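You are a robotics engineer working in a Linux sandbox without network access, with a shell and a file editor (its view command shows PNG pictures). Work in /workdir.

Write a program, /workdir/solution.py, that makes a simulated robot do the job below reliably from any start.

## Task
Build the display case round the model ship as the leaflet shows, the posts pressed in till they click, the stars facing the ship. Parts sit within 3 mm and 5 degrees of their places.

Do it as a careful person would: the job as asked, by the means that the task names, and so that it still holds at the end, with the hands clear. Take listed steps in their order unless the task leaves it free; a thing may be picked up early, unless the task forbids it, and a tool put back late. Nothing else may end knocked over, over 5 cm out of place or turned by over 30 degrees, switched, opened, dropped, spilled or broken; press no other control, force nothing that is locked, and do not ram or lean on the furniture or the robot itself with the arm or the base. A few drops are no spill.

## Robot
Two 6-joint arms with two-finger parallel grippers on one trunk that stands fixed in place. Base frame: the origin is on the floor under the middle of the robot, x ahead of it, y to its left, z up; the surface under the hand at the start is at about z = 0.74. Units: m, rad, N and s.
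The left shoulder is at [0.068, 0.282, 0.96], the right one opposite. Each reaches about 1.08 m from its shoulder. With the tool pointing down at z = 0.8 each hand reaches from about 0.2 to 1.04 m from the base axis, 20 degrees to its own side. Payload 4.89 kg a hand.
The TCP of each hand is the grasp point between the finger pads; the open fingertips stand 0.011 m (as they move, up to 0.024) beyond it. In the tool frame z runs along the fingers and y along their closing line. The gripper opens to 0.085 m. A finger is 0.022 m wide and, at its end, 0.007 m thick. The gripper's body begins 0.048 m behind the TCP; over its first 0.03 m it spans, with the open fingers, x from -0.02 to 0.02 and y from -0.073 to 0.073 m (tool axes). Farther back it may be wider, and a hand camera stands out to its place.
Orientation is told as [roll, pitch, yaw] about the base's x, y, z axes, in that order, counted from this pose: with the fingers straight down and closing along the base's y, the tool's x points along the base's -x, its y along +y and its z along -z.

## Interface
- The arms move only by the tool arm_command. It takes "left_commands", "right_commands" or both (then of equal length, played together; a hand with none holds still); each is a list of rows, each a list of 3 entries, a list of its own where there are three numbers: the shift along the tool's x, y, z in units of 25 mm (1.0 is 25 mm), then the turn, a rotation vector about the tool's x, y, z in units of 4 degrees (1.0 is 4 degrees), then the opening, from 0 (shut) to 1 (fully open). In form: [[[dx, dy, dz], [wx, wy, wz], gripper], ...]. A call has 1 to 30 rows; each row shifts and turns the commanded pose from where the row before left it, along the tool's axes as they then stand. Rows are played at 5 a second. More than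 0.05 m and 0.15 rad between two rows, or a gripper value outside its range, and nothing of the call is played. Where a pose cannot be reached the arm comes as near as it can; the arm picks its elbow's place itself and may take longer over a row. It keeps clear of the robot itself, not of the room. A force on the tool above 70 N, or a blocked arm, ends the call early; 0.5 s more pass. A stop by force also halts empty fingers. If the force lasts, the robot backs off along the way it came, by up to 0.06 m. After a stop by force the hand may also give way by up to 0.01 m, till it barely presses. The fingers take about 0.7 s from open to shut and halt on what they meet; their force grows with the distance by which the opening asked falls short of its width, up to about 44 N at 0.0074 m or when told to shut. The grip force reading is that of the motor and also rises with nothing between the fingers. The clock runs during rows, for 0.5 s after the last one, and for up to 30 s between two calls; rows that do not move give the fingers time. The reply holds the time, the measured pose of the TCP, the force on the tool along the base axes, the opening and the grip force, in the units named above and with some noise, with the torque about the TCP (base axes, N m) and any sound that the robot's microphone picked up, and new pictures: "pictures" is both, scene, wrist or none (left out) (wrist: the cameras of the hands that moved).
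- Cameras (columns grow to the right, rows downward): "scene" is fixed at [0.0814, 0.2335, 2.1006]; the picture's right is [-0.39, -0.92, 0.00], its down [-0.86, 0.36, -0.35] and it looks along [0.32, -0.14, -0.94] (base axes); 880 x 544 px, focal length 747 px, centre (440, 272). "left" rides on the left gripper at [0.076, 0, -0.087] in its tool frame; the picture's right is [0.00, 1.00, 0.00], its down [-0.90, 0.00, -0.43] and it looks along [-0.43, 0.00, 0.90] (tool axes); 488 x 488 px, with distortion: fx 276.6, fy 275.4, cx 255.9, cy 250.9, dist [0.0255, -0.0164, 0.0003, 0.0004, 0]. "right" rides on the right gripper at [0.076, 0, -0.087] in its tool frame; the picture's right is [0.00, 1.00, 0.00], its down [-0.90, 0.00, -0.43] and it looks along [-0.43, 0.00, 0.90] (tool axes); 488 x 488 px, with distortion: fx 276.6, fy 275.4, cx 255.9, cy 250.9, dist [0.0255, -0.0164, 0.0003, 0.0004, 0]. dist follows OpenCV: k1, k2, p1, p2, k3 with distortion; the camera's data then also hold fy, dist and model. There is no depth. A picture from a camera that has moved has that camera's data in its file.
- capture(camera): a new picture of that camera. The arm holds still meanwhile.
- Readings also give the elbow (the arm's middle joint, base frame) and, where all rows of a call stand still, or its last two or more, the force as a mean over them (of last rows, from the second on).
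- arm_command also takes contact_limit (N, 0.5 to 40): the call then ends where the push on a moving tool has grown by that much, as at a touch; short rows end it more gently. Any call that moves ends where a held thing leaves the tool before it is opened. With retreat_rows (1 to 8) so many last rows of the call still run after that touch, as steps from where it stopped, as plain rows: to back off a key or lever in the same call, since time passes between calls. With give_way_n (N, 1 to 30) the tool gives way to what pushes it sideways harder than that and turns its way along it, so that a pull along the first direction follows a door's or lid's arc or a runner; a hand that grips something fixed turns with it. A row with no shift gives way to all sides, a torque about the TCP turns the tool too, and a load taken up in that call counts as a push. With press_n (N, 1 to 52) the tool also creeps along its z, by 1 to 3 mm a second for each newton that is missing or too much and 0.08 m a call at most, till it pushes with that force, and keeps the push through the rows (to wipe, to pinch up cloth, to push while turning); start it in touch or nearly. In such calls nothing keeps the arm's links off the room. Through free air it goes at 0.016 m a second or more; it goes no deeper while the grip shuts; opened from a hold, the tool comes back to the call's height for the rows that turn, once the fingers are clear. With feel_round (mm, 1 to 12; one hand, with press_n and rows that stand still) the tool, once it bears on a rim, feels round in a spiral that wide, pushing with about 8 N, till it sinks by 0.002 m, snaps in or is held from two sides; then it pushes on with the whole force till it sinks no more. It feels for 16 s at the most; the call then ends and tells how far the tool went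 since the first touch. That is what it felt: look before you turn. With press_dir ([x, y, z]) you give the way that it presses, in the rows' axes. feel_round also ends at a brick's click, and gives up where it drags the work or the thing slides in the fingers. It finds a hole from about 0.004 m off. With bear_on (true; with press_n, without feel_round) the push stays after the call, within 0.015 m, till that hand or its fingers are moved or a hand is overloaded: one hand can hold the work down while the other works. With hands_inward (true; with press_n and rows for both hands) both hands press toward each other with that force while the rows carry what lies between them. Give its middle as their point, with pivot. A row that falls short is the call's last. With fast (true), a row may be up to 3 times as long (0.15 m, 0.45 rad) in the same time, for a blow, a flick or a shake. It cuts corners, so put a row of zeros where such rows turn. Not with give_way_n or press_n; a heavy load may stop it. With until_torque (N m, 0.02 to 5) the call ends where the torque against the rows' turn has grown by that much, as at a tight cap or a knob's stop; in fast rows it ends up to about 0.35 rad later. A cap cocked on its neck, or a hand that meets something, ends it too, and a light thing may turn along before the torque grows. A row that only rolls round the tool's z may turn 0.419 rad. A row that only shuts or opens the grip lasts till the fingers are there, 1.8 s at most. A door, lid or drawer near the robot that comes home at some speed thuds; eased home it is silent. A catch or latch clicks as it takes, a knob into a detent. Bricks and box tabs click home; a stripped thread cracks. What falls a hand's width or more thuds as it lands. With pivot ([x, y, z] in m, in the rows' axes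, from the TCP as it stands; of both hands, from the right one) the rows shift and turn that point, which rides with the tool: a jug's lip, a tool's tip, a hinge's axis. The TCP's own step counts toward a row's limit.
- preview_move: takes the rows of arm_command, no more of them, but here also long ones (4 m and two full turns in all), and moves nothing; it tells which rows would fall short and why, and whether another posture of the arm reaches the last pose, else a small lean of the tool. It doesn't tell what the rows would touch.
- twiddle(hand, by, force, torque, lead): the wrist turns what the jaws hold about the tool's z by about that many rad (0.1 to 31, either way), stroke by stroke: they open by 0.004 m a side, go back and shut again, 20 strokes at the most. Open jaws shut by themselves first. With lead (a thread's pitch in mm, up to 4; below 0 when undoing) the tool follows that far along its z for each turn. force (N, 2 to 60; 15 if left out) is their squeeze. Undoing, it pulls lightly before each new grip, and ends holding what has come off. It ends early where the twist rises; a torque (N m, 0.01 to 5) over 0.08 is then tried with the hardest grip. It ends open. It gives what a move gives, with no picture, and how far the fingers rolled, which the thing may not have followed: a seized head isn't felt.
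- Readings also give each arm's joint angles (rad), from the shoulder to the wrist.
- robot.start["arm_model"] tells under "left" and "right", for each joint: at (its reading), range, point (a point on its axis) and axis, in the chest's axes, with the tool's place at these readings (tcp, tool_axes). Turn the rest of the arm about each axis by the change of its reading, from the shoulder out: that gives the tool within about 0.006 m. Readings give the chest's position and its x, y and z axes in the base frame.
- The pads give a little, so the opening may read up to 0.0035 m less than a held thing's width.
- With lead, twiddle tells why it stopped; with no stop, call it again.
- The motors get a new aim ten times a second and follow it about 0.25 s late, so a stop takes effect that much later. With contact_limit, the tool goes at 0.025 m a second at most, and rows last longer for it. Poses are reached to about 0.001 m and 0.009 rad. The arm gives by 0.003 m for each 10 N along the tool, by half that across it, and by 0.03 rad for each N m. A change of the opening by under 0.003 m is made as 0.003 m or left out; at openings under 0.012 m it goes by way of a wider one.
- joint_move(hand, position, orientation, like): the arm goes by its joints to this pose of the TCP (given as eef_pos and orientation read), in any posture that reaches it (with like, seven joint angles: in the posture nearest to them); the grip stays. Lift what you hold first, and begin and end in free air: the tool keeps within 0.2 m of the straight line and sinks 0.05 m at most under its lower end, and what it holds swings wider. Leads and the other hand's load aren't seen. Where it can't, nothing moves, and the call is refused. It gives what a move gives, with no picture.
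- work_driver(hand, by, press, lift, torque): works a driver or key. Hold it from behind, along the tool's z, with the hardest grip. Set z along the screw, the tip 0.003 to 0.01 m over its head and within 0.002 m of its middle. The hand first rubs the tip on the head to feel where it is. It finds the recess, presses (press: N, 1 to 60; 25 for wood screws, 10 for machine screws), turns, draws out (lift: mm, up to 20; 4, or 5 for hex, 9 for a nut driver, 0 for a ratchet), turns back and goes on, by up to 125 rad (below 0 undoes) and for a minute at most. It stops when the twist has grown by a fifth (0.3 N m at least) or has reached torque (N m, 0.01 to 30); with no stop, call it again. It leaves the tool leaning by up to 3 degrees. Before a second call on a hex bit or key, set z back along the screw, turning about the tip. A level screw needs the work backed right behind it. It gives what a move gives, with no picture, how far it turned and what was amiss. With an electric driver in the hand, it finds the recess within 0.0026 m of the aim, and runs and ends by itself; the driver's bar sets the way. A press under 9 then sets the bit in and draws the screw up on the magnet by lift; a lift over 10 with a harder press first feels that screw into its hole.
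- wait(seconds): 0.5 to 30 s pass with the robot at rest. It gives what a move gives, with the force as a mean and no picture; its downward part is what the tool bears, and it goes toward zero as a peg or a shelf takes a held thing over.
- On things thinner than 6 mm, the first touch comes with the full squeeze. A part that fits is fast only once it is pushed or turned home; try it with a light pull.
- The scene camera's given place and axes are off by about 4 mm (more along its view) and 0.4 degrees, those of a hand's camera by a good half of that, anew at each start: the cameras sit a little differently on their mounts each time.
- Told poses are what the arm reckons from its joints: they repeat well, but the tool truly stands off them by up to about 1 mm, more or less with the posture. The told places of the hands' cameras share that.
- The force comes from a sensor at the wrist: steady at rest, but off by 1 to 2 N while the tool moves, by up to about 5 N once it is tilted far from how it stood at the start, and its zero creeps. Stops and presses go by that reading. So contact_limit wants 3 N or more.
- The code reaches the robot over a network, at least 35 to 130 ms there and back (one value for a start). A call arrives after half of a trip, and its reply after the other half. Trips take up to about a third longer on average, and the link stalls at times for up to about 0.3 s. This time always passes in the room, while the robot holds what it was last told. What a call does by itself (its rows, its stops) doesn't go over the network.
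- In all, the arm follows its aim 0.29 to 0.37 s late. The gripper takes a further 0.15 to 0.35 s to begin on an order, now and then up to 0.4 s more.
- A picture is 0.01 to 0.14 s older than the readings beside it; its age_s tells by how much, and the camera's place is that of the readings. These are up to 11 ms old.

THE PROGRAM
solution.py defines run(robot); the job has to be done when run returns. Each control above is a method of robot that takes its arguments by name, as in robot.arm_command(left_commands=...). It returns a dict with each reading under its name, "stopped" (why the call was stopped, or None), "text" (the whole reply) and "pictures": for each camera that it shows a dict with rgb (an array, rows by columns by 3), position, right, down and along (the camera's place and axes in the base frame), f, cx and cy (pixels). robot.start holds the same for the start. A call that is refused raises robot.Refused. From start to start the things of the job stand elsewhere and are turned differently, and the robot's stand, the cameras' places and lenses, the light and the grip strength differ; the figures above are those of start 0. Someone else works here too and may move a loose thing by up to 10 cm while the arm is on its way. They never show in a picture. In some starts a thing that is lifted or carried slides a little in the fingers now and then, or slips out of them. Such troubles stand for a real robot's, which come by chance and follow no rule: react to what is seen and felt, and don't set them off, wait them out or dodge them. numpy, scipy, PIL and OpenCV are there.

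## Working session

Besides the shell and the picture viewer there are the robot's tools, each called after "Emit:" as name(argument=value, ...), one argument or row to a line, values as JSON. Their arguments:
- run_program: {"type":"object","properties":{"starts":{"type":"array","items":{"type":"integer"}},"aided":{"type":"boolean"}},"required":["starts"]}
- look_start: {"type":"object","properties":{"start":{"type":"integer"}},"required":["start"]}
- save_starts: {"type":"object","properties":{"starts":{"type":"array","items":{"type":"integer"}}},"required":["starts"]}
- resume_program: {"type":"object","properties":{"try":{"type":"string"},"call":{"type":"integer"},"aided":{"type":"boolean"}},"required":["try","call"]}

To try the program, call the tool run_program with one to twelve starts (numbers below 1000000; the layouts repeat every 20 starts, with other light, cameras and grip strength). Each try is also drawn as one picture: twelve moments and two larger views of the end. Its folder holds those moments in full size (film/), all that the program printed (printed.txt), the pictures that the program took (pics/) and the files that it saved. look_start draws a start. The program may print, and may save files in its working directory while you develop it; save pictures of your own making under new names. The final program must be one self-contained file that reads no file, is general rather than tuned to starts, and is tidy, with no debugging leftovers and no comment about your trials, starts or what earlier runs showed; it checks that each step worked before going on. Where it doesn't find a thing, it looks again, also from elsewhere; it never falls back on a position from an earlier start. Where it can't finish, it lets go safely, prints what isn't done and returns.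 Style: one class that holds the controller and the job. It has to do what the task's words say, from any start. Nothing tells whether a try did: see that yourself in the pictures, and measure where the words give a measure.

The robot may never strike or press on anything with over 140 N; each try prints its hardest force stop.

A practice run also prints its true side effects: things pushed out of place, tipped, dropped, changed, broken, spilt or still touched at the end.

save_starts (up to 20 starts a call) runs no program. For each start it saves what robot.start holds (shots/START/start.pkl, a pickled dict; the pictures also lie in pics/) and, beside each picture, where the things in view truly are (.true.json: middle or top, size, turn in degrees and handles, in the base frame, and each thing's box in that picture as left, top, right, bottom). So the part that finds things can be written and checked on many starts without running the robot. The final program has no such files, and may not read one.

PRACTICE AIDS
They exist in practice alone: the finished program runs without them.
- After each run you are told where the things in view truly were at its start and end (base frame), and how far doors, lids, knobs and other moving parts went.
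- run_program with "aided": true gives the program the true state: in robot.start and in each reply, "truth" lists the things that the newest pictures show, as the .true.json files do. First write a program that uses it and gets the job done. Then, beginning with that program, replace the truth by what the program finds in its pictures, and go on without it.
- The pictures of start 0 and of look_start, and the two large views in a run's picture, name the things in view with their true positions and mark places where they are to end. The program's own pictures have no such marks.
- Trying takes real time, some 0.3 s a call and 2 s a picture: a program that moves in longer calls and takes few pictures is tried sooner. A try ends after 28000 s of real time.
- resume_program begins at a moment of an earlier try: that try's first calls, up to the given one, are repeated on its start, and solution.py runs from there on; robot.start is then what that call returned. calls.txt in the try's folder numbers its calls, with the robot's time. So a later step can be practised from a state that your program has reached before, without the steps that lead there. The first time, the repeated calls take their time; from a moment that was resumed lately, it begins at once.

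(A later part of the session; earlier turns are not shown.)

Emit:
run_program(
  starts=[12,13,14,15,16,17,18,19,20,21,22,23],
  aided=true,
)

```text
start 12: the program ran to its end; ended at 1102 s after 502 calls; force stops 0; side effects: none; picture: runs/052_start12/film.png
truly, at the start (base frame, m): model ship middle [0.97, 0.466, 0.755], turned -4.0 degrees; short clear panel middle [0.703, 0.225, 0.794], turned -90.0 degrees; short clear panel middle [0.753, 0.225, 0.794], turned -90.0 degrees; long clear panel middle [0.803, 0.225, 0.794], turned -90.0 degrees; starry panel middle [0.853, 0.225, 0.794], turned -90.0 degrees; clear cover middle [0.828, -0.25, 0.772], turned -90.0 degrees; corner post middle [0.678, -0.165, 0.808], turned -90.0 degrees; corner post middle [0.678, -0.225, 0.808], turned -90.0 degrees; corner post middle [0.678, -0.285, 0.808], turned -90.0 degrees; corner post middle [0.678, -0.345, 0.808], turned -90.0 degrees; black plinth middle [0.773, 0.0, 0.774], turned -90.0 degrees; project board middle [0.778, 0.0, 0.756], turned -90.0 degrees
truly, at the end (base frame, m): model ship middle [0.773, -0.007, 0.806], turned -91.0 degrees; short clear panel middle [0.774, 0.087, 0.818], turned 0.0 degrees; short clear panel middle [0.772, -0.085, 0.818], turned -1.0 degrees; long clear panel middle [0.717, 0.002, 0.818], turned -90.0 degrees; starry panel middle [0.829, 0.0, 0.818], turned -91.0 degrees; clear cover middle [0.773, 0.001, 0.877], turned -91.0 degrees; corner post middle [0.83, 0.087, 0.817], turned -90.0 degrees; corner post middle [0.718, 0.088, 0.817], turned -91.0 degrees; corner post middle [0.828, -0.085, 0.817], turned -90.0 degrees; corner post middle [0.716, -0.084, 0.817], turned -90.0 degrees
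266 s: the back right post did not go in
402 s: the right panel was dropped (forced)
530 s: the left panel was dropped (forced)
657 s: the front panel was dropped (forced)
766 s: the front panel lay where no hand could take it
936 s: the front panel was stood up and put back in its rack
The display case is built.

start 13: the program ran to its end; ended at 1035 s after 458 calls; force stops 0; side effects: none; picture: runs/052_start13/film.png
truly, at the start (base frame, m): model ship middle [0.681, 0.351, 0.764], turned -119.0 degrees; short clear panel middle [0.703, 0.225, 0.794], turned -90.0 degrees; short clear panel middle [0.753, 0.225, 0.794], turned -90.0 degrees; long clear panel middle [0.803, 0.225, 0.794], turned -90.0 degrees; starry panel middle [0.853, 0.225, 0.794], turned -90.0 degrees; clear cover middle [0.828, -0.25, 0.772], turned -90.0 degrees; corner post middle [0.678, -0.165, 0.808], turned -90.0 degrees; corner post middle [0.678, -0.225, 0.808], turned -90.0 degrees; corner post middle [0.678, -0.285, 0.808], turned -90.0 degrees; corner post middle [0.678, -0.345, 0.808], turned -90.0 degrees; black plinth middle [0.773, 0.0, 0.774], turned -90.0 degrees; project board middle [0.778, 0.0, 0.756], turned -90.0 degrees
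truly, at the end (base frame, m): model ship middle [0.774, -0.008, 0.806], turned -90.0 degrees; short clear panel middle [0.774, -0.086, 0.818], turned 0.0 degrees; short clear panel middle [0.775, 0.086, 0.818], turned 0.0 degrees; long clear panel middle [0.718, 0.0, 0.818], turned -90.0 degrees; starry panel middle [0.83, 0.0, 0.818], turned -90.0 degrees; clear cover middle [0.774, 0.0, 0.877], turned -90.0 degrees; corner post middle [0.83, 0.086, 0.817], turned -90.0 degrees; corner post middle [0.718, 0.086, 0.817], turned -90.0 degrees; corner post middle [0.83, -0.086, 0.817], turned -91.0 degrees; corner post middle [0.718, -0.086, 0.817], turned -90.0 degrees
90 s: the ship is not where it was
440 s: the right panel was dropped (forced)
574 s: the left panel was dropped (forced)
740 s: the left panel was set down for a new grip
869 s: the front panel was dropped (forced)
The display case is built.

start 14: the program ran to its end; ended at 930 s after 426 calls; force stops 0; side effects: none; picture: runs/052_start14/film.png
truly, at the start (base frame, m): model ship middle [0.444, 0.24, 0.761], turned 119.0 degrees; short clear panel middle [0.553, 0.225, 0.794], turned -90.0 degrees; short clear panel middle [0.603, 0.225, 0.794], turned -90.0 degrees; long clear panel middle [0.653, 0.225, 0.794], turned -90.0 degrees; starry panel middle [0.703, 0.225, 0.794], turned -90.0 degrees; clear cover middle [0.678, -0.25, 0.772], turned -90.0 degrees; corner post middle [0.528, -0.165, 0.808], turned -90.0 degrees; corner post middle [0.528, -0.225, 0.808], turned -90.0 degrees; corner post middle [0.528, -0.285, 0.808], turned -90.0 degrees; corner post middle [0.528, -0.345, 0.808], turned -90.0 degrees; black plinth middle [0.623, 0.0, 0.774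], turned -90.0 degrees; project board middle [0.628, 0.0, 0.756], turned -90.0 degrees; leaflet middle [0.883, 0.0, 0.873], turned -90.0 degrees
truly, at the end (base frame, m): model ship middle [0.624, -0.007, 0.806], turned -90.0 degrees; short clear panel middle [0.624, -0.085, 0.818], turned 0.0 degrees; short clear panel middle [0.624, 0.086, 0.818], turned 0.0 degrees; long clear panel middle [0.568, 0.0, 0.818], turned -90.0 degrees; starry panel middle [0.68, 0.0, 0.818], turned -90.0 degrees; clear cover middle [0.624, 0.001, 0.877], turned -90.0 degrees; corner post middle [0.68, 0.086, 0.817], turned -90.0 degrees; corner post middle [0.568, 0.087, 0.817], turned -90.0 degrees; corner post middle [0.679, -0.086, 0.817], turned -91.0 degrees; corner post middle [0.567, -0.085, 0.817], turned -91.0 degrees
375 s: the right panel was dropped (forced)
443 s: the right panel is not where it was
513 s: the right panel is not where it was
646 s: the left panel was dropped (forced)
772 s: the front panel was dropped (forced)
The display case is built.

start 15: the program ran to its end; ended at 1103 s after 477 calls; force stops 0; side effects: none; picture: runs/052_start15/film.png
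truly, at the start (base frame, m): model ship middle [0.666, 0.428, 0.763], turned -77.0 degrees; short clear panel middle [0.603, 0.225, 0.794], turned -90.0 degrees; short clear panel middle [0.653, 0.225, 0.794], turned -90.0 degrees; long clear panel middle [0.703, 0.225, 0.794], turned -90.0 degrees; starry panel middle [0.753, 0.225, 0.794], turned -90.0 degrees; clear cover middle [0.728, -0.25, 0.772], turned -90.0 degrees; corner post middle [0.578, -0.165, 0.808], turned -90.0 degrees; corner post middle [0.578, -0.225, 0.808], turned -90.0 degrees; corner post middle [0.578, -0.285, 0.808], turned -90.0 degrees; corner post middle [0.578, -0.345, 0.808], turned -90.0 degrees; black plinth middle [0.673, 0.0, 0.774], turned -90.0 degrees; project board middle [0.678, 0.0, 0.756], turned -90.0 degrees; leaflet middle [0.933, 0.0, 0.873], turned -90.0 degrees
truly, at the end (base frame, m): model ship middle [0.673, -0.008, 0.806], turned -91.0 degrees; short clear panel middle [0.603, 0.225, 0.794], turned -90.0 degrees; short clear panel middle [0.639, -0.038, 0.796], turned -37.0 degrees; long clear panel middle [0.703, 0.225, 0.794], turned -90.0 degrees; starry panel middle [0.73, 0.0, 0.818], turned -90.0 degrees; clear cover middle [0.728, -0.25, 0.772], turned -90.0 degrees; corner post middle [0.729, 0.086, 0.817], turned -90.0 degrees; corner post middle [0.617, 0.086, 0.817], turned -90.0 degrees; corner post middle [0.729, -0.086, 0.817], turned -90.0 degrees; corner post middle [0.617, -0.086, 0.817], turned -90.0 degrees
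357 s: the right panel was dropped (forced)
404 s: the right panel lay where no hand could take it
458 s: the right panel lay where no hand could take it
516 s: the right panel lay where no hand could take it
573 s: the right panel lay where no hand could take it
631 s: the right panel lay where no hand could take it
689 s: the right panel lay where no hand could take it
747 s: the right panel lay where no hand could take it
804 s: the right panel lay where no hand could take it
862 s: the right panel lay where no hand could take it
919 s: the right panel lay where no hand could take it
976 s: the right panel lay where no hand could take it
1034 s: the right panel lay where no hand could take it
1091 s: the right panel lay where no hand could take it
Not done: right panel, left panel, front panel, cover

start 16: the program ran to its end; ended at 1210 s after 580 calls; force stops 0; side effects: none; picture: runs/052_start16/film.png
truly, at the start (base frame, m): model ship middle [0.745, 0.395, 0.764], turned -171.0 degrees; short clear panel middle [0.603, 0.225, 0.794], turned -90.0 degrees; short clear panel middle [0.653, 0.225, 0.794], turned -90.0 degrees; long clear panel middle [0.703, 0.225, 0.794], turned -90.0 degrees; starry panel middle [0.753, 0.225, 0.794], turned -90.0 degrees; clear cover middle [0.728, -0.25, 0.772], turned -90.0 degrees; corner post middle [0.578, -0.165, 0.808], turned -90.0 degrees; corner post middle [0.578, -0.225, 0.808], turned -90.0 degrees; corner post middle [0.578, -0.285, 0.808], turned -90.0 degrees; corner post middle [0.578, -0.345, 0.808], turned -90.0 degrees; black plinth middle [0.673, 0.0, 0.774], turned -90.0 degrees; project board middle [0.678, 0.0, 0.756], turned -90.0 degrees; leaflet middle [0.933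, 0.0, 0.873], turned -90.0 degrees
truly, at the end (base frame, m): model ship middle [0.673, -0.006, 0.811], turned -91.0 degrees; short clear panel middle [0.673, -0.087, 0.818], turned 179.0 degrees; short clear panel middle [0.674, 0.085, 0.818], turned -1.0 degrees; long clear panel middle [0.618, -0.001, 0.818], turned -91.0 degrees; starry panel middle [0.73, -0.002, 0.818], turned -91.0 degrees; clear cover middle [0.674, -0.001, 0.877], turned -91.0 degrees; corner post middle [0.73, 0.085, 0.817], turned -91.0 degrees; corner post middle [0.618, 0.086, 0.817], turned -90.0 degrees; corner post middle [0.729, -0.087, 0.817], turned -90.0 degrees; corner post middle [0.617, -0.086, 0.817], turned -90.0 degrees
240 s: the back right post did not go in
373 s: the right panel was dropped (forced)
475 s: the right panel lay where no hand could take it
587 s: the right panel was stood up and put back in its rack
714 s: the left panel was dropped (forced)
842 s: the front panel was dropped (forced)
948 s: the front panel lay where no hand could take it
1057 s: the front panel was stood up and put back in its rack
The display case is built.

start 17: the program ran to its end; ended at 1084 s after 518 calls; force stops 0; side effects: none; picture: runs/052_start17/film.png
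truly, at the start (base frame, m): model ship middle [0.595, 0.454, 0.76], turned -175.0 degrees; short clear panel middle [0.553, 0.225, 0.794], turned -90.0 degrees; short clear panel middle [0.603, 0.225, 0.794], turned -90.0 degrees; long clear panel middle [0.653, 0.225, 0.794], turned -90.0 degrees; starry panel middle [0.703, 0.225, 0.794], turned -90.0 degrees; clear cover middle [0.678, -0.25, 0.772], turned -90.0 degrees; corner post middle [0.528, -0.165, 0.808], turned -90.0 degrees; corner post middle [0.528, -0.225, 0.808], turned -90.0 degrees; corner post middle [0.528, -0.285, 0.808], turned -90.0 degrees; corner post middle [0.528, -0.345, 0.808], turned -90.0 degrees; black plinth middle [0.623, 0.0, 0.774], turned -90.0 degrees; project board middle [0.628, 0.0, 0.756], turned -90.0 degrees
truly, at the end (base frame, m): model ship middle [0.624, -0.008, 0.806], turned -91.0 degrees; short clear panel middle [0.624, -0.087, 0.818], turned -1.0 degrees; short clear panel middle [0.625, 0.086, 0.818], turned -1.0 degrees; long clear panel middle [0.568, -0.001, 0.818], turned -91.0 degrees; starry panel middle [0.68, -0.001, 0.818], turned -91.0 degrees; clear cover middle [0.624, -0.001, 0.877], turned -91.0 degrees; corner post middle [0.681, 0.085, 0.817], turned -91.0 degrees; corner post middle [0.569, 0.086, 0.817], turned -90.0 degrees; corner post middle [0.679, -0.087, 0.817], turned -91.0 degrees; corner post middle [0.567, -0.086, 0.817], turned -91.0 degrees
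99 s: the ship slipped out of the fingers
499 s: the left panel was dropped (forced)
663 s: the front panel was dropped (forced)
768 s: the front panel lay where no hand could take it
932 s: the front panel was stood up and put back in its rack
The display case is built.

start 18: the program ran to its end; ended at 1095 s after 533 calls; force stops 0; side effects: none; picture: runs/052_start18/film.png
truly, at the start (base frame, m): model ship middle [0.736, 0.381, 0.764], turned -20.0 degrees; short clear panel middle [0.703, 0.225, 0.794], turned -90.0 degrees; short clear panel middle [0.753, 0.225, 0.794], turned -90.0 degrees; long clear panel middle [0.803, 0.225, 0.794], turned -90.0 degrees; starry panel middle [0.853, 0.225, 0.794], turned -90.0 degrees; clear cover middle [0.828, -0.25, 0.772], turned -90.0 degrees; corner post middle [0.678, -0.165, 0.808], turned -90.0 degrees; corner post middle [0.678, -0.225, 0.808], turned -90.0 degrees; corner post middle [0.678, -0.285, 0.808], turned -90.0 degrees; corner post middle [0.678, -0.345, 0.808], turned -90.0 degrees; black plinth middle [0.773, 0.0, 0.774], turned -90.0 degrees
truly, at the end (base frame, m): model ship middle [0.773, -0.008, 0.806], turned -91.0 degrees; short clear panel middle [0.772, -0.086, 0.818], turned 0.0 degrees; short clear panel middle [0.774, 0.086, 0.818], turned -1.0 degrees; long clear panel middle [0.717, 0.001, 0.818], turned -91.0 degrees; starry panel middle [0.829, 0.0, 0.818], turned -91.0 degrees; clear cover middle [0.773, 0.0, 0.877], turned -91.0 degrees; corner post middle [0.83, 0.086, 0.817], turned -91.0 degrees; corner post middle [0.718, 0.087, 0.817], turned -91.0 degrees; corner post middle [0.828, -0.086, 0.817], turned -91.0 degrees; corner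 post middle [0.716, -0.085, 0.817], turned -92.0 degrees
97 s: the ship was not between the fingers
340 s: the front right post did not go in
507 s: the left panel was dropped (forced)
625 s: the front panel was dropped (forced)
739 s: the front panel lay where no hand could take it
814 s: the front panel lay where no hand could take it
940 s: the front panel was stood up and put back in its rack
The display case is built.

start 19: the program ran to its end; ended at 2057 s after 882 calls; force stops 0; side effects: none; picture: runs/052_start19/film.png
truly, at the start (base frame, m): model ship middle [0.694, 0.433, 0.763], turned -48.0 degrees; short clear panel middle [0.553, 0.225, 0.794], turned -90.0 degrees; short clear panel middle [0.603, 0.225, 0.794], turned -90.0 degrees; long clear panel middle [0.653, 0.225, 0.794], turned -90.0 degrees; starry panel middle [0.703, 0.225, 0.794], turned -90.0 degrees; clear cover middle [0.678, -0.25, 0.772], turned -90.0 degrees; corner post middle [0.528, -0.165, 0.808], turned -90.0 degrees; corner post middle [0.528, -0.225, 0.808], turned -90.0 degrees; corner post middle [0.528, -0.285, 0.808], turned -90.0 degrees; corner post middle [0.528, -0.345, 0.808], turned -90.0 degrees; black plinth middle [0.623, 0.0, 0.774], turned -90.0 degrees; project board middle [0.628, 0.0, 0.756], turned -90.0 degrees; leaflet middle [0.883, 0.0, 0.873], turned -90.0 degrees
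truly, at the end (base frame, m): model ship middle [0.626, -0.007, 0.806], turned -90.0 degrees; short clear panel middle [0.625, -0.085, 0.818], turned 0.0 degrees; short clear panel middle [0.428, 0.125, 0.741], turned 90.0 degrees; long clear panel middle [0.655, 0.225, 0.794], turned -90.0 degrees; starry panel middle [0.682, 0.001, 0.818], turned -90.0 degrees; clear cover middle [0.679, -0.25, 0.772], turned -90.0 degrees; corner post middle [0.683, 0.087, 0.817], turned -90.0 degrees; corner post middle [0.571, 0.087, 0.817], turned -90.0 degrees; corner post middle [0.682, -0.085, 0.817], turned -90.0 degrees; corner post middle [0.57, -0.085, 0.817], turned -90.0 degrees
194 s: the front left post did not go in
323 s: the starry panel was dropped (forced)
450 s: the right panel was dropped (forced)
555 s: the right panel was set down for a new grip
689 s: the left panel was dropped (forced)
758 s: the left panel is not where it was
1026 s: the left panel lay where no hand could take it
1118 s: the left panel was not between the fingers
1206 s: the left panel lay where no hand could take it
1297 s: the left panel was not between the fingers
1389 s: the left panel was not between the fingers
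1485 s: the left panel was not between the fingers
1582 s: the left panel was not between the fingers
1676 s: the left panel lay where no hand could take it
1764 s: the left panel lay where no hand could take it
1857 s: the left panel lay where no hand could take it
1953 s: the left panel lay where no hand could take it
2052 s: the left panel was not between the fingers
Not done: left panel, front panel, cover

start 20: the program ran to its end; ended at 1673 s after 721 calls; force stops 0; side effects: none; picture: runs/052_start20/film.png
truly, at the start (base frame, m): model ship middle [0.506, 0.368, 0.764], turned -177.0 degrees; short clear panel middle [0.553, 0.225, 0.794], turned -90.0 degrees; short clear panel middle [0.603, 0.225, 0.794], turned -90.0 degrees; long clear panel middle [0.653, 0.225, 0.794], turned -90.0 degrees; starry panel middle [0.703, 0.225, 0.794], turned -90.0 degrees; clear cover middle [0.678, -0.25, 0.772], turned -90.0 degrees; corner post middle [0.528, -0.165, 0.808], turned -90.0 degrees; corner post middle [0.528, -0.225, 0.808], turned -90.0 degrees; corner post middle [0.528, -0.285, 0.808], turned -90.0 degrees; corner post middle [0.528, -0.345, 0.808], turned -90.0 degrees; black plinth middle [0.623, 0.0, 0.774], turned -90.0 degrees; project board middle [0.628, 0.0, 0.756], turned -90.0 degrees; leaflet middle [0.883, 0.0, 0.873], turned -90.0 degrees
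truly, at the end (base frame, m): model ship middle [0.624, -0.008, 0.806], turned -90.0 degrees; short clear panel middle [0.429, 0.21, 0.741], turned -90.0 degrees; short clear panel middle [0.605, 0.225, 0.794], turned -90.0 degrees; long clear panel middle [0.655, 0.225, 0.794], turned -90.0 degrees; starry panel middle [0.68, 0.0, 0.818], turned -90.0 degrees; clear cover middle [0.679, -0.25, 0.772], turned -90.0 degrees; corner post middle [0.68, 0.086, 0.817], turned -90.0 degrees; corner post middle [0.568, 0.086, 0.817], turned -90.0 degrees; corner post middle [0.68, -0.086, 0.817], turned -90.0 degrees; corner post middle [0.568, -0.086, 0.817], turned -90.0 degrees
152 s: the back left post did not go in
397 s: the right panel was dropped (forced)
505 s: the right panel lay where no hand could take it
602 s: the right panel was not between the fingers
695 s: the right panel lay where no hand could take it
788 s: the right panel lay where no hand could take it
886 s: the right panel lay where no hand could take it
984 s: the right panel lay where no hand could take it
1082 s: the right panel lay where no hand could take it
1178 s: the right panel lay where no hand could take it
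1276 s: the right panel lay where no hand could take it
1374 s: the right panel lay where no hand could take it
1472 s: the right panel lay where no hand could take it
1570 s: the right panel lay where no hand could take it
1668 s: the right panel lay where no hand could take it
Not done: right panel, left panel, front panel, cover

start 21: the program ran to its end; ended at 2288 s after 1010 calls; force stops 0; side effects: none; picture: runs/052_start21/film.png
truly, at the start (base frame, m): model ship middle [0.663, 0.347, 0.764], turned 82.0 degrees; short clear panel middle [0.703, 0.225, 0.794], turned -90.0 degrees; short clear panel middle [0.753, 0.225, 0.794], turned -90.0 degrees; long clear panel middle [0.803, 0.225, 0.794], turned -90.0 degrees; starry panel middle [0.853, 0.225, 0.794], turned -90.0 degrees; clear cover middle [0.828, -0.25, 0.772], turned -90.0 degrees; corner post middle [0.678, -0.165, 0.808], turned -90.0 degrees; corner post middle [0.678, -0.225, 0.808], turned -90.0 degrees; corner post middle [0.678, -0.285, 0.808], turned -90.0 degrees; corner post middle [0.678, -0.345, 0.808], turned -90.0 degrees; black plinth middle [0.773, 0.0, 0.774], turned -90.0 degrees; project board middle [0.778, 0.0, 0.756], turned -90.0 degrees
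truly, at the end (base frame, m): model ship middle [0.778, -0.008, 0.806], turned -90.0 degrees; short clear panel middle [0.778, -0.085, 0.818], turned 0.0 degrees; short clear panel middle [0.778, 0.086, 0.818], turned 0.0 degrees; long clear panel middle [0.579, 0.115, 0.741], turned -90.0 degrees; starry panel middle [0.834, 0.0, 0.818], turned -90.0 degrees; clear cover middle [0.83, -0.25, 0.772], turned -90.0 degrees; corner post middle [0.834, 0.086, 0.817], turned -90.0 degrees; corner post middle [0.722, 0.087, 0.817], turned -90.0 degrees; corner post middle [0.834, -0.086, 0.817], turned -90.0 degrees; corner post middle [0.722, -0.085, 0.817], turned -90.0 degrees
340 s: the starry panel was dropped (forced)
471 s: the right panel was dropped (forced)
551 s: the right panel lay where no hand could take it
642 s: the right panel was not between the fingers
752 s: the right panel was stood up and put back in its rack
879 s: the left panel was dropped (forced)
958 s: the left panel lay where no hand could take it
999 s: the arm fell short
1002 s: the arm fell short
1127 s: the front panel was dropped (forced)
1215 s: the front panel lay where no hand could take it
1303 s: the front panel lay where no hand could take it
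1390 s: the front panel lay where no hand could take it
1480 s: the front panel lay where no hand could take it
1572 s: the front panel lay where no hand could take it
1664 s: the front panel lay where no hand could take it
1755 s: the front panel lay where no hand could take it
1849 s: the front panel was not between the fingers
1929 s: the front panel lay where no hand could take it
2023 s: the front panel was not between the fingers
2102 s: the front panel lay where no hand could take it
2193 s: the front panel lay where no hand could take it
2283 s: the front panel lay where no hand could take it
Not done: front panel, cover

start 22: the program ran to its end; ended at 1155 s after 538 calls; force stops 0; side effects: none; picture: runs/052_start22/film.png
truly, at the start (base frame, m): model ship middle [0.513, 0.022, 0.755], turned 159.0 degrees; short clear panel middle [0.653, 0.225, 0.794], turned -90.0 degrees; short clear panel middle [0.703, 0.225, 0.794], turned -90.0 degrees; long clear panel middle [0.753, 0.225, 0.794], turned -90.0 degrees; starry panel middle [0.803, 0.225, 0.794], turned -90.0 degrees; clear cover middle [0.778, -0.25, 0.772], turned -90.0 degrees; corner post middle [0.628, -0.165, 0.808], turned -90.0 degrees; corner post middle [0.628, -0.225, 0.808], turned -90.0 degrees; corner post middle [0.628, -0.285, 0.808], turned -90.0 degrees; corner post middle [0.628, -0.345, 0.808], turned -90.0 degrees; black plinth middle [0.723, 0.0, 0.774], turned -90.0 degrees; project board middle [0.728, 0.0, 0.756], turned -90.0 degrees
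truly, at the end (base frame, m): model ship middle [0.724, -0.007, 0.806], turned -90.0 degrees; short clear panel middle [0.724, -0.085, 0.818], turned 0.0 degrees; short clear panel middle [0.724, 0.087, 0.818], turned 0.0 degrees; long clear panel middle [0.668, 0.001, 0.818], turned -90.0 degrees; starry panel middle [0.78, 0.001, 0.818], turned -90.0 degrees; clear cover middle [0.724, 0.001, 0.877], turned -90.0 degrees; corner post middle [0.78, 0.087, 0.817], turned -90.0 degrees; corner post middle [0.668, 0.087, 0.817], turned -90.0 degrees; corner post middle [0.78, -0.085, 0.817], turned -90.0 degrees; corner post middle [0.668, -0.085, 0.817], turned -90.0 degrees
99 s: the ship slipped out of the fingers
478 s: the left panel was dropped (forced)
615 s: the front panel was dropped (forced)
810 s: the front panel lay where no hand could take it
882 s: the front panel lay where no hand could take it
995 s: the front panel was stood up and put back in its rack
The display case is built.

start 23: the program ran to its end; ended at 1795 s after 810 calls; force stops 0; side effects: none; picture: runs/052_start23/film.png
truly, at the start (base frame, m): model ship middle [0.631, 0.439, 0.761], turned 156.0 degrees; short clear panel middle [0.553, 0.225, 0.794], turned -90.0 degrees; short clear panel middle [0.603, 0.225, 0.794], turned -90.0 degrees; long clear panel middle [0.653, 0.225, 0.794], turned -90.0 degrees; starry panel middle [0.703, 0.225, 0.794], turned -90.0 degrees; clear cover middle [0.678, -0.25, 0.772], turned -90.0 degrees; corner post middle [0.528, -0.165, 0.808], turned -90.0 degrees; corner post middle [0.528, -0.225, 0.808], turned -90.0 degrees; corner post middle [0.528, -0.285, 0.808], turned -90.0 degrees; corner post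 middle [0.528, -0.345, 0.808], turned -90.0 degrees; black plinth middle [0.623, 0.0, 0.774], turned -90.0 degrees; project board middle [0.628, 0.0, 0.756], turned -90.0 degrees; leaflet middle [0.883, 0.0, 0.873], turned -90.0 degrees
truly, at the end (base frame, m): model ship middle [0.625, -0.006, 0.806], turned -90.0 degrees; short clear panel middle [0.624, -0.084, 0.818], turned 180.0 degrees; short clear panel middle [0.625, 0.088, 0.818], turned 0.0 degrees; long clear panel middle [0.569, 0.002, 0.818], turned -90.0 degrees; starry panel middle [0.681, 0.001, 0.818], turned -90.0 degrees; clear cover middle [0.625, 0.002, 0.877], turned -90.0 degrees; corner post middle [0.681, 0.087, 0.817], turned -90.0 degrees; corner post middle [0.569, 0.088, 0.817], turned -90.0 degrees; corner post middle [0.68, -0.085, 0.817], turned -90.0 degrees; corner post middle [0.568, -0.084, 0.817], turned -91.0 degrees
322 s: the starry panel was dropped (forced)
452 s: the right panel was dropped (forced)
562 s: the right panel lay where no hand could take it
639 s: the right panel lay where no hand could take it
812 s: the right panel was stood up and put back in its rack
881 s: the right panel is not where it was
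950 s: the right panel is not where it was
1083 s: the left panel was dropped (forced)
1190 s: the left panel lay where no hand could take it
1298 s: the left panel was stood up and put back in its rack
1422 s: the front panel was dropped (forced)
1530 s: the front panel lay where no hand could take it
1642 s: the front panel was stood up and put back in its rack
The display case is built.
```

```bash
cd /workdir; echo "== 16"; grep -E 'ship|DROP|!!|LOST|DRAWN|STAND' runs/052_start16/log.txt | cut -c1-200
```

```text
== 16
  73.8 c34 v15 == fetch ship
  81.8 c37 v16 locate ship q 0.97 moved [1.5 2.5 1.2 -0.6 0.1 2.9] err [0.0 -0.5 0.5] yaw -0.1 tilt 0.6/0
  85.0 c39 v17 locate ship q 0.92 moved [0.1 -0.2 -0.5 0.0 -0.3 0.1] err [0.1 -0.6 -0.0] yaw 0.0 tilt 0.5/0
  96.4 c47 v17 fetched ship w [16.1] F 43.6 left lean [-0.3 -0.2] yaw 9 hold [0.2 0.0 38.7] err [0.2 -0.4 -0.0] yaw 0.2 tilt 0.3/0
 125.5 c62 v19 locate ship q 0.84 moved [0.1 -0.0 1.0 0.4 0.3 -0.2] err [0.3 -0.9 0.3] yaw -0.3 tilt 0.5/0
 168.0 c88 v22 locate ship q 0.86 moved [0.1 -0.3 0.5 0.3 0.3 -0.4] err [-0.3 -0.0 -0.1] yaw -0.5 tilt 0.4/0
 214.6 c114 v25 locate ship q 0.89 moved [0.0 -0.3 0.5 0.5 -0.2 -0.1] err [-0.2 -0.1 -0.8] yaw -0.1 tilt 0.5/0
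 240.0 c128 v27 !! the back right post did not go in
 261.9 c142 v29 locate ship q 0.85 moved [-0.1 -0.4 0.0 0.6 0.3 -0.1] err [0.4 0.3 -1.1] yaw 0.5 tilt 0.7/0
 300.2 c164 v32 locate ship q 0.87 moved [-0.0 -0.2 0.9 0.1 0.4 -0.0] err [-0.1 0.4 -0.3] yaw 0.5 tilt 0.4/0
 354.1 c189 v35 locate ship q 0.86 moved [0.1 -0.3 0.9 0.2 -0.0 -0.1] err [0.2 -0.3 0.2] yaw 0.2 tilt 0.2/0
 372.8 c198 v36 DROP right panel share 0.35 at [-65.6 180.8 165.0]
 372.8 c198 v36 !! the right panel was dropped (forced)
 372.8 c198 v36 LOST right panel [([0.529, 0.118, 0.751], 28.0, 90), ([0.653, 0.225, 0.794], -90.0, 0)]
 475.2 c250 v46 DRAWN right panel 0.07 ['[-148.8 118.5 23.2 -62.2]', '[-148.8 118.5 23.2 -62.2]', '[-260.0 118.5 23.2 -62.2]', '[-260.0 -65.8 23.2 -0.1]']
 475.2 c250 v46 !! the right panel lay where no hand could take it
 475.2 c250 v46 LOST right panel [([0.424, -0.048, 0.741], 83.0, 90), ([0.653, 0.225, 0.794], -90.0, 0)]
 523.2 c271 v56 STAND UP right panel [-253.8 -48.1]
 586.9 c299 v57 !! the right panel was stood up and put back in its rack
 586.9 c299 v57 LOST right panel [([0.603, 0.228, 0.794], 90.0, 180), ([0.653, 0.225, 0.794], -90.0, 0)]
 694.5 c344 v70 locate ship q 0.87 moved [0.1 -0.3 1.3 -0.1 0.0 -0.1] err [0.3 0.0 0.6] yaw 0.2 tilt 0.1/0
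 713.8 c354 v71 DROP left panel share 0.10 at [-25.6 225.0 77.7]
 713.8 c354 v71 !! the left panel was dropped (forced)
 713.8 c354 v71 LOST left panel [([0.673, -0.086, 0.818], 179.0, 180), ([0.654, 0.223, 0.794], -90.0, 1)]
 822.4 c399 v84 locate ship q 0.84 moved [-0.0 -0.3 0.6 0.4 0.3 -0.2] err [0.5 -0.2 -0.1] yaw 0.0 tilt 0.5/0
 841.9 c408 v85 DROP front panel share 0.79 at [-36.5 64.9 165.0]
 841.9 c408 v85 !! the front panel was dropped (forced)
 841.9 c408 v85 LOST front panel [([0.511, -0.031, 0.749], -2.0, 90)]
 947.8 c466 v95 DRAWN front panel 0.07 ['[-167.1 -31.1 20.4 88.3]', '[-167.1 -31.1 20.4 88.3]', '[-260.0 -31.1 20.4 88.3]', '[-260.0 231.2 20.4 -0.1]']
 947.8 c466 v95 !! the front panel lay where no hand could take it
 947.8 c466 v95 LOST front panel [([0.42, 0.214, 0.741], -85.0, 90)]
 995.8 c487 v105 STAND UP front panel [-258.1 214.1]
1056.8 c513 v106 !! the front panel was stood up and put back in its rack
1056.8 c513 v106 LOST front panel [([0.704, 0.223, 0.794], -90.0, 0)]
1164.5 c557 v119 locate ship q 0.53 moved [1.9 -0.8 0.9 -1.7 2.5 2.6] err [1.1 -1.0 -4.4] yaw 2.9 tilt 3.0/13
```

```bash
cd /workdir; for s in 20 19 21; do echo "== $s"; awk '/STAND UP/{n++} n>=1 && n<=2' runs/052_start$s/log.txt | cut -c1-190 | head -44; done
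```

```text
== 20
 556.3 c277 v56 STAND UP right panel [-260.1 215.9]
 572.9 c280 v56    tip {} False [-170.3 216.0 20.4] [0.7, 0.6, 0.1] [60.0] left lean [-0.0 -4.5] yaw -90 
 576.1 c281 v56    tip {'stride': 0.002, 'touch': 3} True [-169.6 216.0 1.3] [1.2, 0.3, 1.9] [60.0] left lean [-0.0 -4.4] yaw -90 stopped in row 13 (left hand): the force on the tool changed
 580.0 c282 v56    rub [-214.2 215.9 12.8] [0.5, 0.7, 1.4]
 583.4 c283 v56    rub [-210.0 216.2 12.5] [-5.1, 0.6, 0.8]
 585.0 c284 v56    rub [-210.1 216.1 27.0] [-4.9, -0.4, 0.3]
 586.4 c285 v56    rub [-208.1 215.8 41.9] [-5.7, 0.0, 1.6]
 587.8 c286 v56    rub [-204.1 216.1 56.1] [-5.5, 1.3, 2.9]
 589.2 c287 v56    rub [-198.0 216.0 70.0] [-5.0, -0.5, 3.7]
 590.6 c288 v56    rub [-190.0 216.0 82.2] [-4.3, 1.4, 5.5]
 592.0 c289 v56    rub [-180.5 216.0 91.4] [-3.0, -0.4, 4.9]
 593.4 c290 v56    rub [-166.4 216.0 97.4] [-1.3, 1.9, 1.9]
 594.7 c291 v56    rub [-152.6 216.1 101.0] [1.0, 0.8, 0.3]
 596.7 c292 v56   heard thud None tcp [477.0 216.0 824.0]
 596.7 c292 v56    tip {'stride': 0.005, 'touch': 10} False [-30.7 216.4 66.8] [1.1, 0.3, 0.0] [60.0] left lean [-0.0 0.2] yaw -90 
 601.5 c295 v56    tip {'stride': 0.015} False [-30.1 215.9 116.7] [0.8, 0.3, -0.1] [16.1] left lean [-0.0 0.2] yaw -90 
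 601.5 c295 v56 !! the right panel was not between the fingers
 601.5 c295 v56 LOST right panel [([0.427, 0.213, 0.741], -90.0, 90), ([0.603, 0.225, 0.794], -90.0, 0)]
 655.1 c316 v66 FOUND right panel q 0.87 4 views, on board [-246.3 212.9 -7.9 -124.3 0.0 -130.1] err [-0.7 -0.6 1.8] yaw 1.9 tilt 87.4/90
 655.1 c316 v66 == fetch right panel
 655.1 c316 v66 STAND UP right panel [-201.3 213.0]
 671.3 c319 v66    tip {} False [-111.5 212.9 20.6] [0.9, -0.1, 0.7] [60.0] left lean [-0.1 -4.5] yaw -90 
 674.4 c320 v66    tip {'stride': 0.002, 'touch': 3} True [-110.6 213.3 1.4] [1.0, -0.5, 1.3] [60.0] left lean [-0.1 -4.4] yaw -90 stopped in row 12 (left hand): the force on the tool change
 676.0 c321 v66    rub [-214.9 212.9 13.1] [-0.7, 2.1, 4.5]
 679.4 c322 v66    rub [-210.1 212.3 12.6] [-5.0, 0.3, 1.8]
 681.0 c323 v66    rub [-210.3 212.3 26.8] [-4.8, 0.7, 1.2]
 682.4 c324 v66    rub [-207.7 212.3 42.5] [-5.4, 1.8, 2.6]
 683.8 c325 v66    rub [-203.6 212.5 56.2] [-5.6, 0.2, 2.7]
 685.2 c326 v66    rub [-197.6 212.2 69.7] [-5.5, 1.4, 4.3]
 686.6 c327 v66    rub [-190.5 212.0 81.4] [-4.7, 1.8, 5.5]
 688.0 c328 v66    rub [-180.3 211.9 91.7] [-2.7, 0.8, 4.5]
 689.4 c329 v66    rub [-166.3 212.3 97.6] [0.4, 0.4, 1.0]
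 690.7 c330 v66    rub [-151.9 211.9 100.8] [0.2, 1.7, 2.2]
 692.0 c331 v66    tip {'stride': 0.005, 'touch': 10} True [-28.4 212.0 85.7] [-0.2, 1.3, 2.8] [60.7] left lean [0.1 -10.1] yaw -90 stopped in row 3 (left hand): the force on the tool change
 694.7 c332 v66   heard thud None tcp [475.8 211.7 888.1]
 694.7 c332 v66    tip {'stride': 0.005} False [-28.1 212.4 125.8] [-0.5, 1.9, 0.7] [60.0] left lean [0.0 -10.3] yaw -90 
 694.7 c332 v66 !! the right panel lay where no hand could take it
 694.7 c332 v66 LOST right panel [([0.427, 0.213, 0.741], -90.0, 90), ([0.603, 0.225, 0.794], -90.0, 0)]
 748.2 c353 v76 FOUND right panel q 0.94 4 views, on board [-245.9 213.2 -7.3 127.3 -0.4 127.1] err [-0.3 -0.5 0.3] yaw -57.9 tilt 90.1/90
 748.2 c353 v76 == fetch right panel
== 19
 985.1 c434 v125 STAND UP left panel [-274.5 125.6]
1000.6 c437 v125    tip {} False [-184.1 124.9 20.4] [-0.1, 0.1, 0.8] [60.4] left lean [-0.0 -4.4] yaw -90 
1003.6 c438 v125    tip {'stride': 0.002, 'touch': 3} True [-184.0 125.0 1.5] [0.3, -0.3, 2.3] [60.4] left lean [-0.1 -4.3] yaw -90 stopped in row 12 (left hand): the force on the tool chang
1008.1 c439 v125    rub [-213.5 125.5 12.8] [-0.9, 0.5, 0.6]
1011.4 c440 v125    rub [-210.3 125.5 12.6] [-4.7, -0.8, 1.6]
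1012.9 c441 v125    rub [-210.2 125.4 26.9] [-5.1, 1.0, 1.4]
1014.2 c442 v125    rub [-208.0 125.7 42.1] [-4.6, -1.6, 2.6]
1015.5 c443 v125    rub [-204.0 125.6 56.1] [-6.1, 0.2, 3.2]
1016.9 c444 v125    rub [-198.0 125.8 69.9] [-4.1, -0.7, 4.0]
1018.2 c445 v125    rub [-190.8 125.6 81.4] [-5.6, 0.0, 5.6]
1019.5 c446 v125    rub [-180.3 125.3 91.6] [-2.4, 0.8, 4.0]
1020.8 c447 v125    rub [-167.1 125.0 97.4] [-1.5, 0.9, 2.5]
1022.1 c448 v125    rub [-152.4 125.1 100.6] [-0.6, -0.5, 2.5]
1023.3 c449 v125    tip {'stride': 0.005, 'touch': 10} True [-29.3 125.0 85.8] [-1.2, -0.1, 3.3] [60.8] left lean [0.1 -9.8] yaw -90 stopped in row 3 (left hand): the force on the tool chang
1026.0 c450 v125   heard thud None tcp [475.1 126.3 892.3]
1026.0 c450 v125    tip {'stride': 0.005} False [-28.3 125.6 125.5] [-0.7, -0.1, 1.0] [60.4] left lean [0.1 -10.0] yaw -90 
1026.0 c450 v125 !! the left panel lay where no hand could take it
1026.0 c450 v125 LOST left panel [([0.624, -0.085, 0.818], 0.0, 0), ([0.425, 0.124, 0.741], 90.0, 90)]
1076.8 c471 v135 FOUND left panel q 0.75 4 views, on board [-157.8 124.3 -6.0 0.8 -90.0 -1.3] err [-0.8 1.3 1.0] yaw 89.8 tilt 90.0/90
1076.8 c471 v135 == fetch left panel
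1076.8 c471 v135 STAND UP left panel [-202.8 124.5]
1093.0 c474 v135    tip {} False [-113.2 124.2 20.8] [-0.4, -0.2, 1.2] [60.4] left lean [0.1 -4.6] yaw -90 
1096.0 c475 v135    tip {'stride': 0.002, 'touch': 3} True [-112.6 123.7 1.6] [-0.3, 0.5, 3.1] [60.4] left lean [0.1 -4.5] yaw -90 stopped in row 13 (left hand): the force on the tool change
1097.5 c476 v135    rub [-214.5 125.1 13.2] [0.0, -0.7, 1.0]
1100.8 c477 v135    rub [-210.1 124.8 12.9] [-5.0, -1.1, 2.0]
1102.4 c478 v135    rub [-210.2 124.8 28.0] [-4.9, -1.0, 0.9]
1103.7 c479 v135    rub [-207.8 125.1 42.5] [-4.7, -1.0, 2.2]
1105.0 c480 v135    rub [-203.7 125.2 56.4] [-4.9, 0.1, 3.2]
1106.3 c481 v135    rub [-197.6 125.2 70.0] [-6.1, 0.2, 4.5]
1107.6 c482 v135    rub [-190.0 125.2 82.1] [-4.0, 1.1, 4.5]
1108.9 c483 v135    rub [-179.7 125.2 92.1] [-2.3, 1.2, 4.0]
1110.2 c484 v135    rub [-166.2 125.2 97.5] [-0.7, -0.2, 1.6]
1111.5 c485 v135   heard thud None tcp [474.7 125.8 853.4]
1111.5 c485 v135    rub [-152.3 125.1 100.8] [-0.8, -0.7, 1.2]
1113.2 c486 v135    tip {'stride': 0.005, 'touch': 10} False [-30.2 124.8 67.7] [-0.7, -0.2, 1.2] [60.4] left lean [0.3 0.1] yaw -90 
1117.9 c489 v135    tip {'stride': 0.015} False [-30.4 125.0 117.9] [-0.1, 0.2, 0.4] [16.0] left lean [0.3 0.2] yaw -90 
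1117.9 c489 v135 !! the left panel was not between the fingers
1117.9 c489 v135 LOST left panel [([0.625, -0.085, 0.818], 0.0, 0), ([0.425, 0.125, 0.741], 90.0, 90)]
1169.0 c510 v145 FOUND left panel q 0.74 4 views, on board [-247.5 125.2 -5.8 1.4 90.0 0.9] err [-0.5 0.7 1.2] yaw 89.2 tilt 90.0/90
1169.0 c510 v145 == fetch left panel
== 21
 598.5 c291 v66 STAND UP right panel [-260.1 49.6]
 614.2 c294 v66    tip {} False [-169.8 49.9 19.8] [-0.5, 0.1, -1.0] [59.9] left lean [0.2 -4.5] yaw -90 
 617.2 c295 v66    tip {'stride': 0.002, 'touch': 3} True [-169.2 49.7 1.4] [0.3, -0.3, -0.1] [59.9] left lean [0.2 -4.4] yaw -90 stopped in row 12 (left hand): the force on the tool changed
 621.1 c296 v66    rub [-216.2 50.1 12.7] [-2.3, -0.5, 3.2]
 624.4 c297 v66    rub [-211.7 50.0 12.7] [-2.5, -0.3, 2.2]
 625.9 c298 v66    rub [-208.2 50.3 26.9] [-1.1, -0.6, -0.9]
 627.1 c299 v66    rub [-202.5 50.6 40.4] [-0.1, 0.0, -1.7]
 628.4 c300 v66    rub [-194.9 50.4 52.9] [-0.5, 0.1, -1.1]
 629.7 c301 v66    rub [-185.1 50.3 64.2] [-0.8, -0.7, -0.5]
 631.0 c302 v66    rub [-174.9 50.7 73.3] [-0.7, 0.0, -1.2]
 632.2 c303 v66    rub [-161.6 50.8 79.0] [-0.3, 0.4, -0.8]
 633.6 c304 v66    rub [-145.9 50.1 80.2] [0.2, 0.5, -0.9]
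 634.9 c305 v66    rub [-129.3 50.3 78.6] [-0.1, -0.1, -0.9]
 637.3 c306 v66    tip {'stride': 0.005, 'touch': 10} False [-32.1 50.4 67.6] [0.1, 0.3, -1.2] [59.9] left lean [0.2 -0.1] yaw -90 
 641.7 c309 v66    tip {'stride': 0.015} False [-32.1 50.7 117.4] [-0.1, -0.1, -1.5] [16.0] left lean [0.2 -0.0] yaw -90 
 641.7 c309 v66 !! the right panel was not between the fingers
 641.7 c309 v66 LOST right panel [([0.583, 0.049, 0.741], -90.0, 90), ([0.753, 0.225, 0.794], -90.0, 0)]
 692.7 c330 v76 FOUND right panel q 0.76 4 views, on board [-239.6 50.5 -7.1 -125.2 1.1 -128.9] err [0.5 0.3 2.0] yaw 23.4 tilt 88.3/90
 692.7 c330 v76 == fetch right panel
 692.7 c330 v76 STAND UP right panel [-194.6 50.3]
 708.0 c333 v76    tip {} False [-104.8 50.5 21.1] [-0.2, -0.2, -0.4] [60.5] left lean [-0.2 -4.3] yaw -90 
 711.1 c334 v76    tip {'stride': 0.002, 'touch': 3} True [-104.8 50.7 1.1] [0.4, 0.1, -0.2] [60.5] left lean [-0.2 -4.3] yaw -90 stopped in row 12 (left hand): the force on the tool changed
 712.4 c335 v76    rub [-214.5 49.4 12.8] [-0.8, 0.2, 3.1]
 715.6 c336 v76    rub [-210.5 49.6 12.5] [-4.2, 1.0, 3.0]
 717.1 c337 v76    rub [-210.4 49.6 25.5] [-5.4, 0.0, -0.9]
 718.4 c338 v76    rub [-208.3 49.7 41.2] [-6.6, 1.9, 0.1]
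 719.7 c339 v76    rub [-204.4 49.7 55.5] [-6.2, -0.1, 1.0]
 720.9 c340 v76    rub [-198.9 49.7 68.7] [-6.8, 0.0, 2.2]
 722.2 c341 v76    rub [-191.0 49.5 81.2] [-5.4, 0.4, 3.5]
 723.5 c342 v76    rub [-180.7 49.6 91.4] [-4.0, 1.8, 3.3]
 724.8 c343 v76    rub [-167.5 49.8 96.9] [-2.4, -1.0, 2.4]
 726.0 c344 v76    rub [-152.6 49.4 99.0] [0.1, -0.6, -0.3]
 727.8 c345 v76    tip {'stride': 0.005, 'touch': 10} False [-30.5 49.5 67.6] [-0.2, 0.6, -1.2] [60.5] left lean [0.2 0.1] yaw -90 
 731.0 c347 v76    tip {'stride': 0.008} False [-30.8 50.1 87.7] [0.0, 0.1, -1.8] [2.8] left lean [0.2 0.1] yaw -90 
 734.0 c348 v76    tip {} False [44.6 225.1 208.7] [0.2, -0.6, -1.6] [2.8] left lean [0.2 -0.2] yaw -90 
 735.1 c349 v77 in hand q 0.65 left lean [0.2 -0.2] yaw -90 slid [0.0 0.0 0.0 -0.0 -0.0 0.0] err [-0.2 -0.3 -0.3] yaw -0.0 tilt 0.2/0
 737.2 c350 v77    tip {'stride': 0.005, 'touch': 6} False [44.7 225.0 176.0] [0.4, 0.1, -1.2] [2.8] left lean [0.2 -0.2] yaw -90 
 738.2 c351 v77    tip {} False [45.0 226.1 174.8] [0.6, 0.5, -0.9] [2.8] left lean [0.2 -0.2] yaw -90 
 739.3 c352 v77    tip {} False [44.7 225.0 174.7] [0.4, 0.4, -0.8] [2.8] left lean [0.2 -0.2] yaw -90 
 747.8 c354 v77    tip {'stride': 0.003, 'touch': 5} True [44.9 225.8 76.8] [0.5, 0.1, 0.4] [2.8] left lean [0.2 -0.2] yaw -90 stopped in row 5 (left hand): the force on the tool changed by 
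 747.8 c354 v77 lowered True [0.2 0.4 0.2 -0.0 -0.2 -0.0] F [0.5, 0.1, 0.4]
 747.8 c354 v77 let go [0.2 0.4 0.2 -0.0 -0.2 -0.0]
 749.0 c355 v77    tip {} False [44.9 225.8 76.8] [0.2, 0.5, 2.5] [2.8] left lean [0.2 -0.2] yaw -90 
 752.0 c357 v77    tip {'stride': 0.015} False [44.9 225.9 126.2] [0.2, -0.9, -1.8] [16.0] left lean [0.2 -0.2] yaw -90 
```

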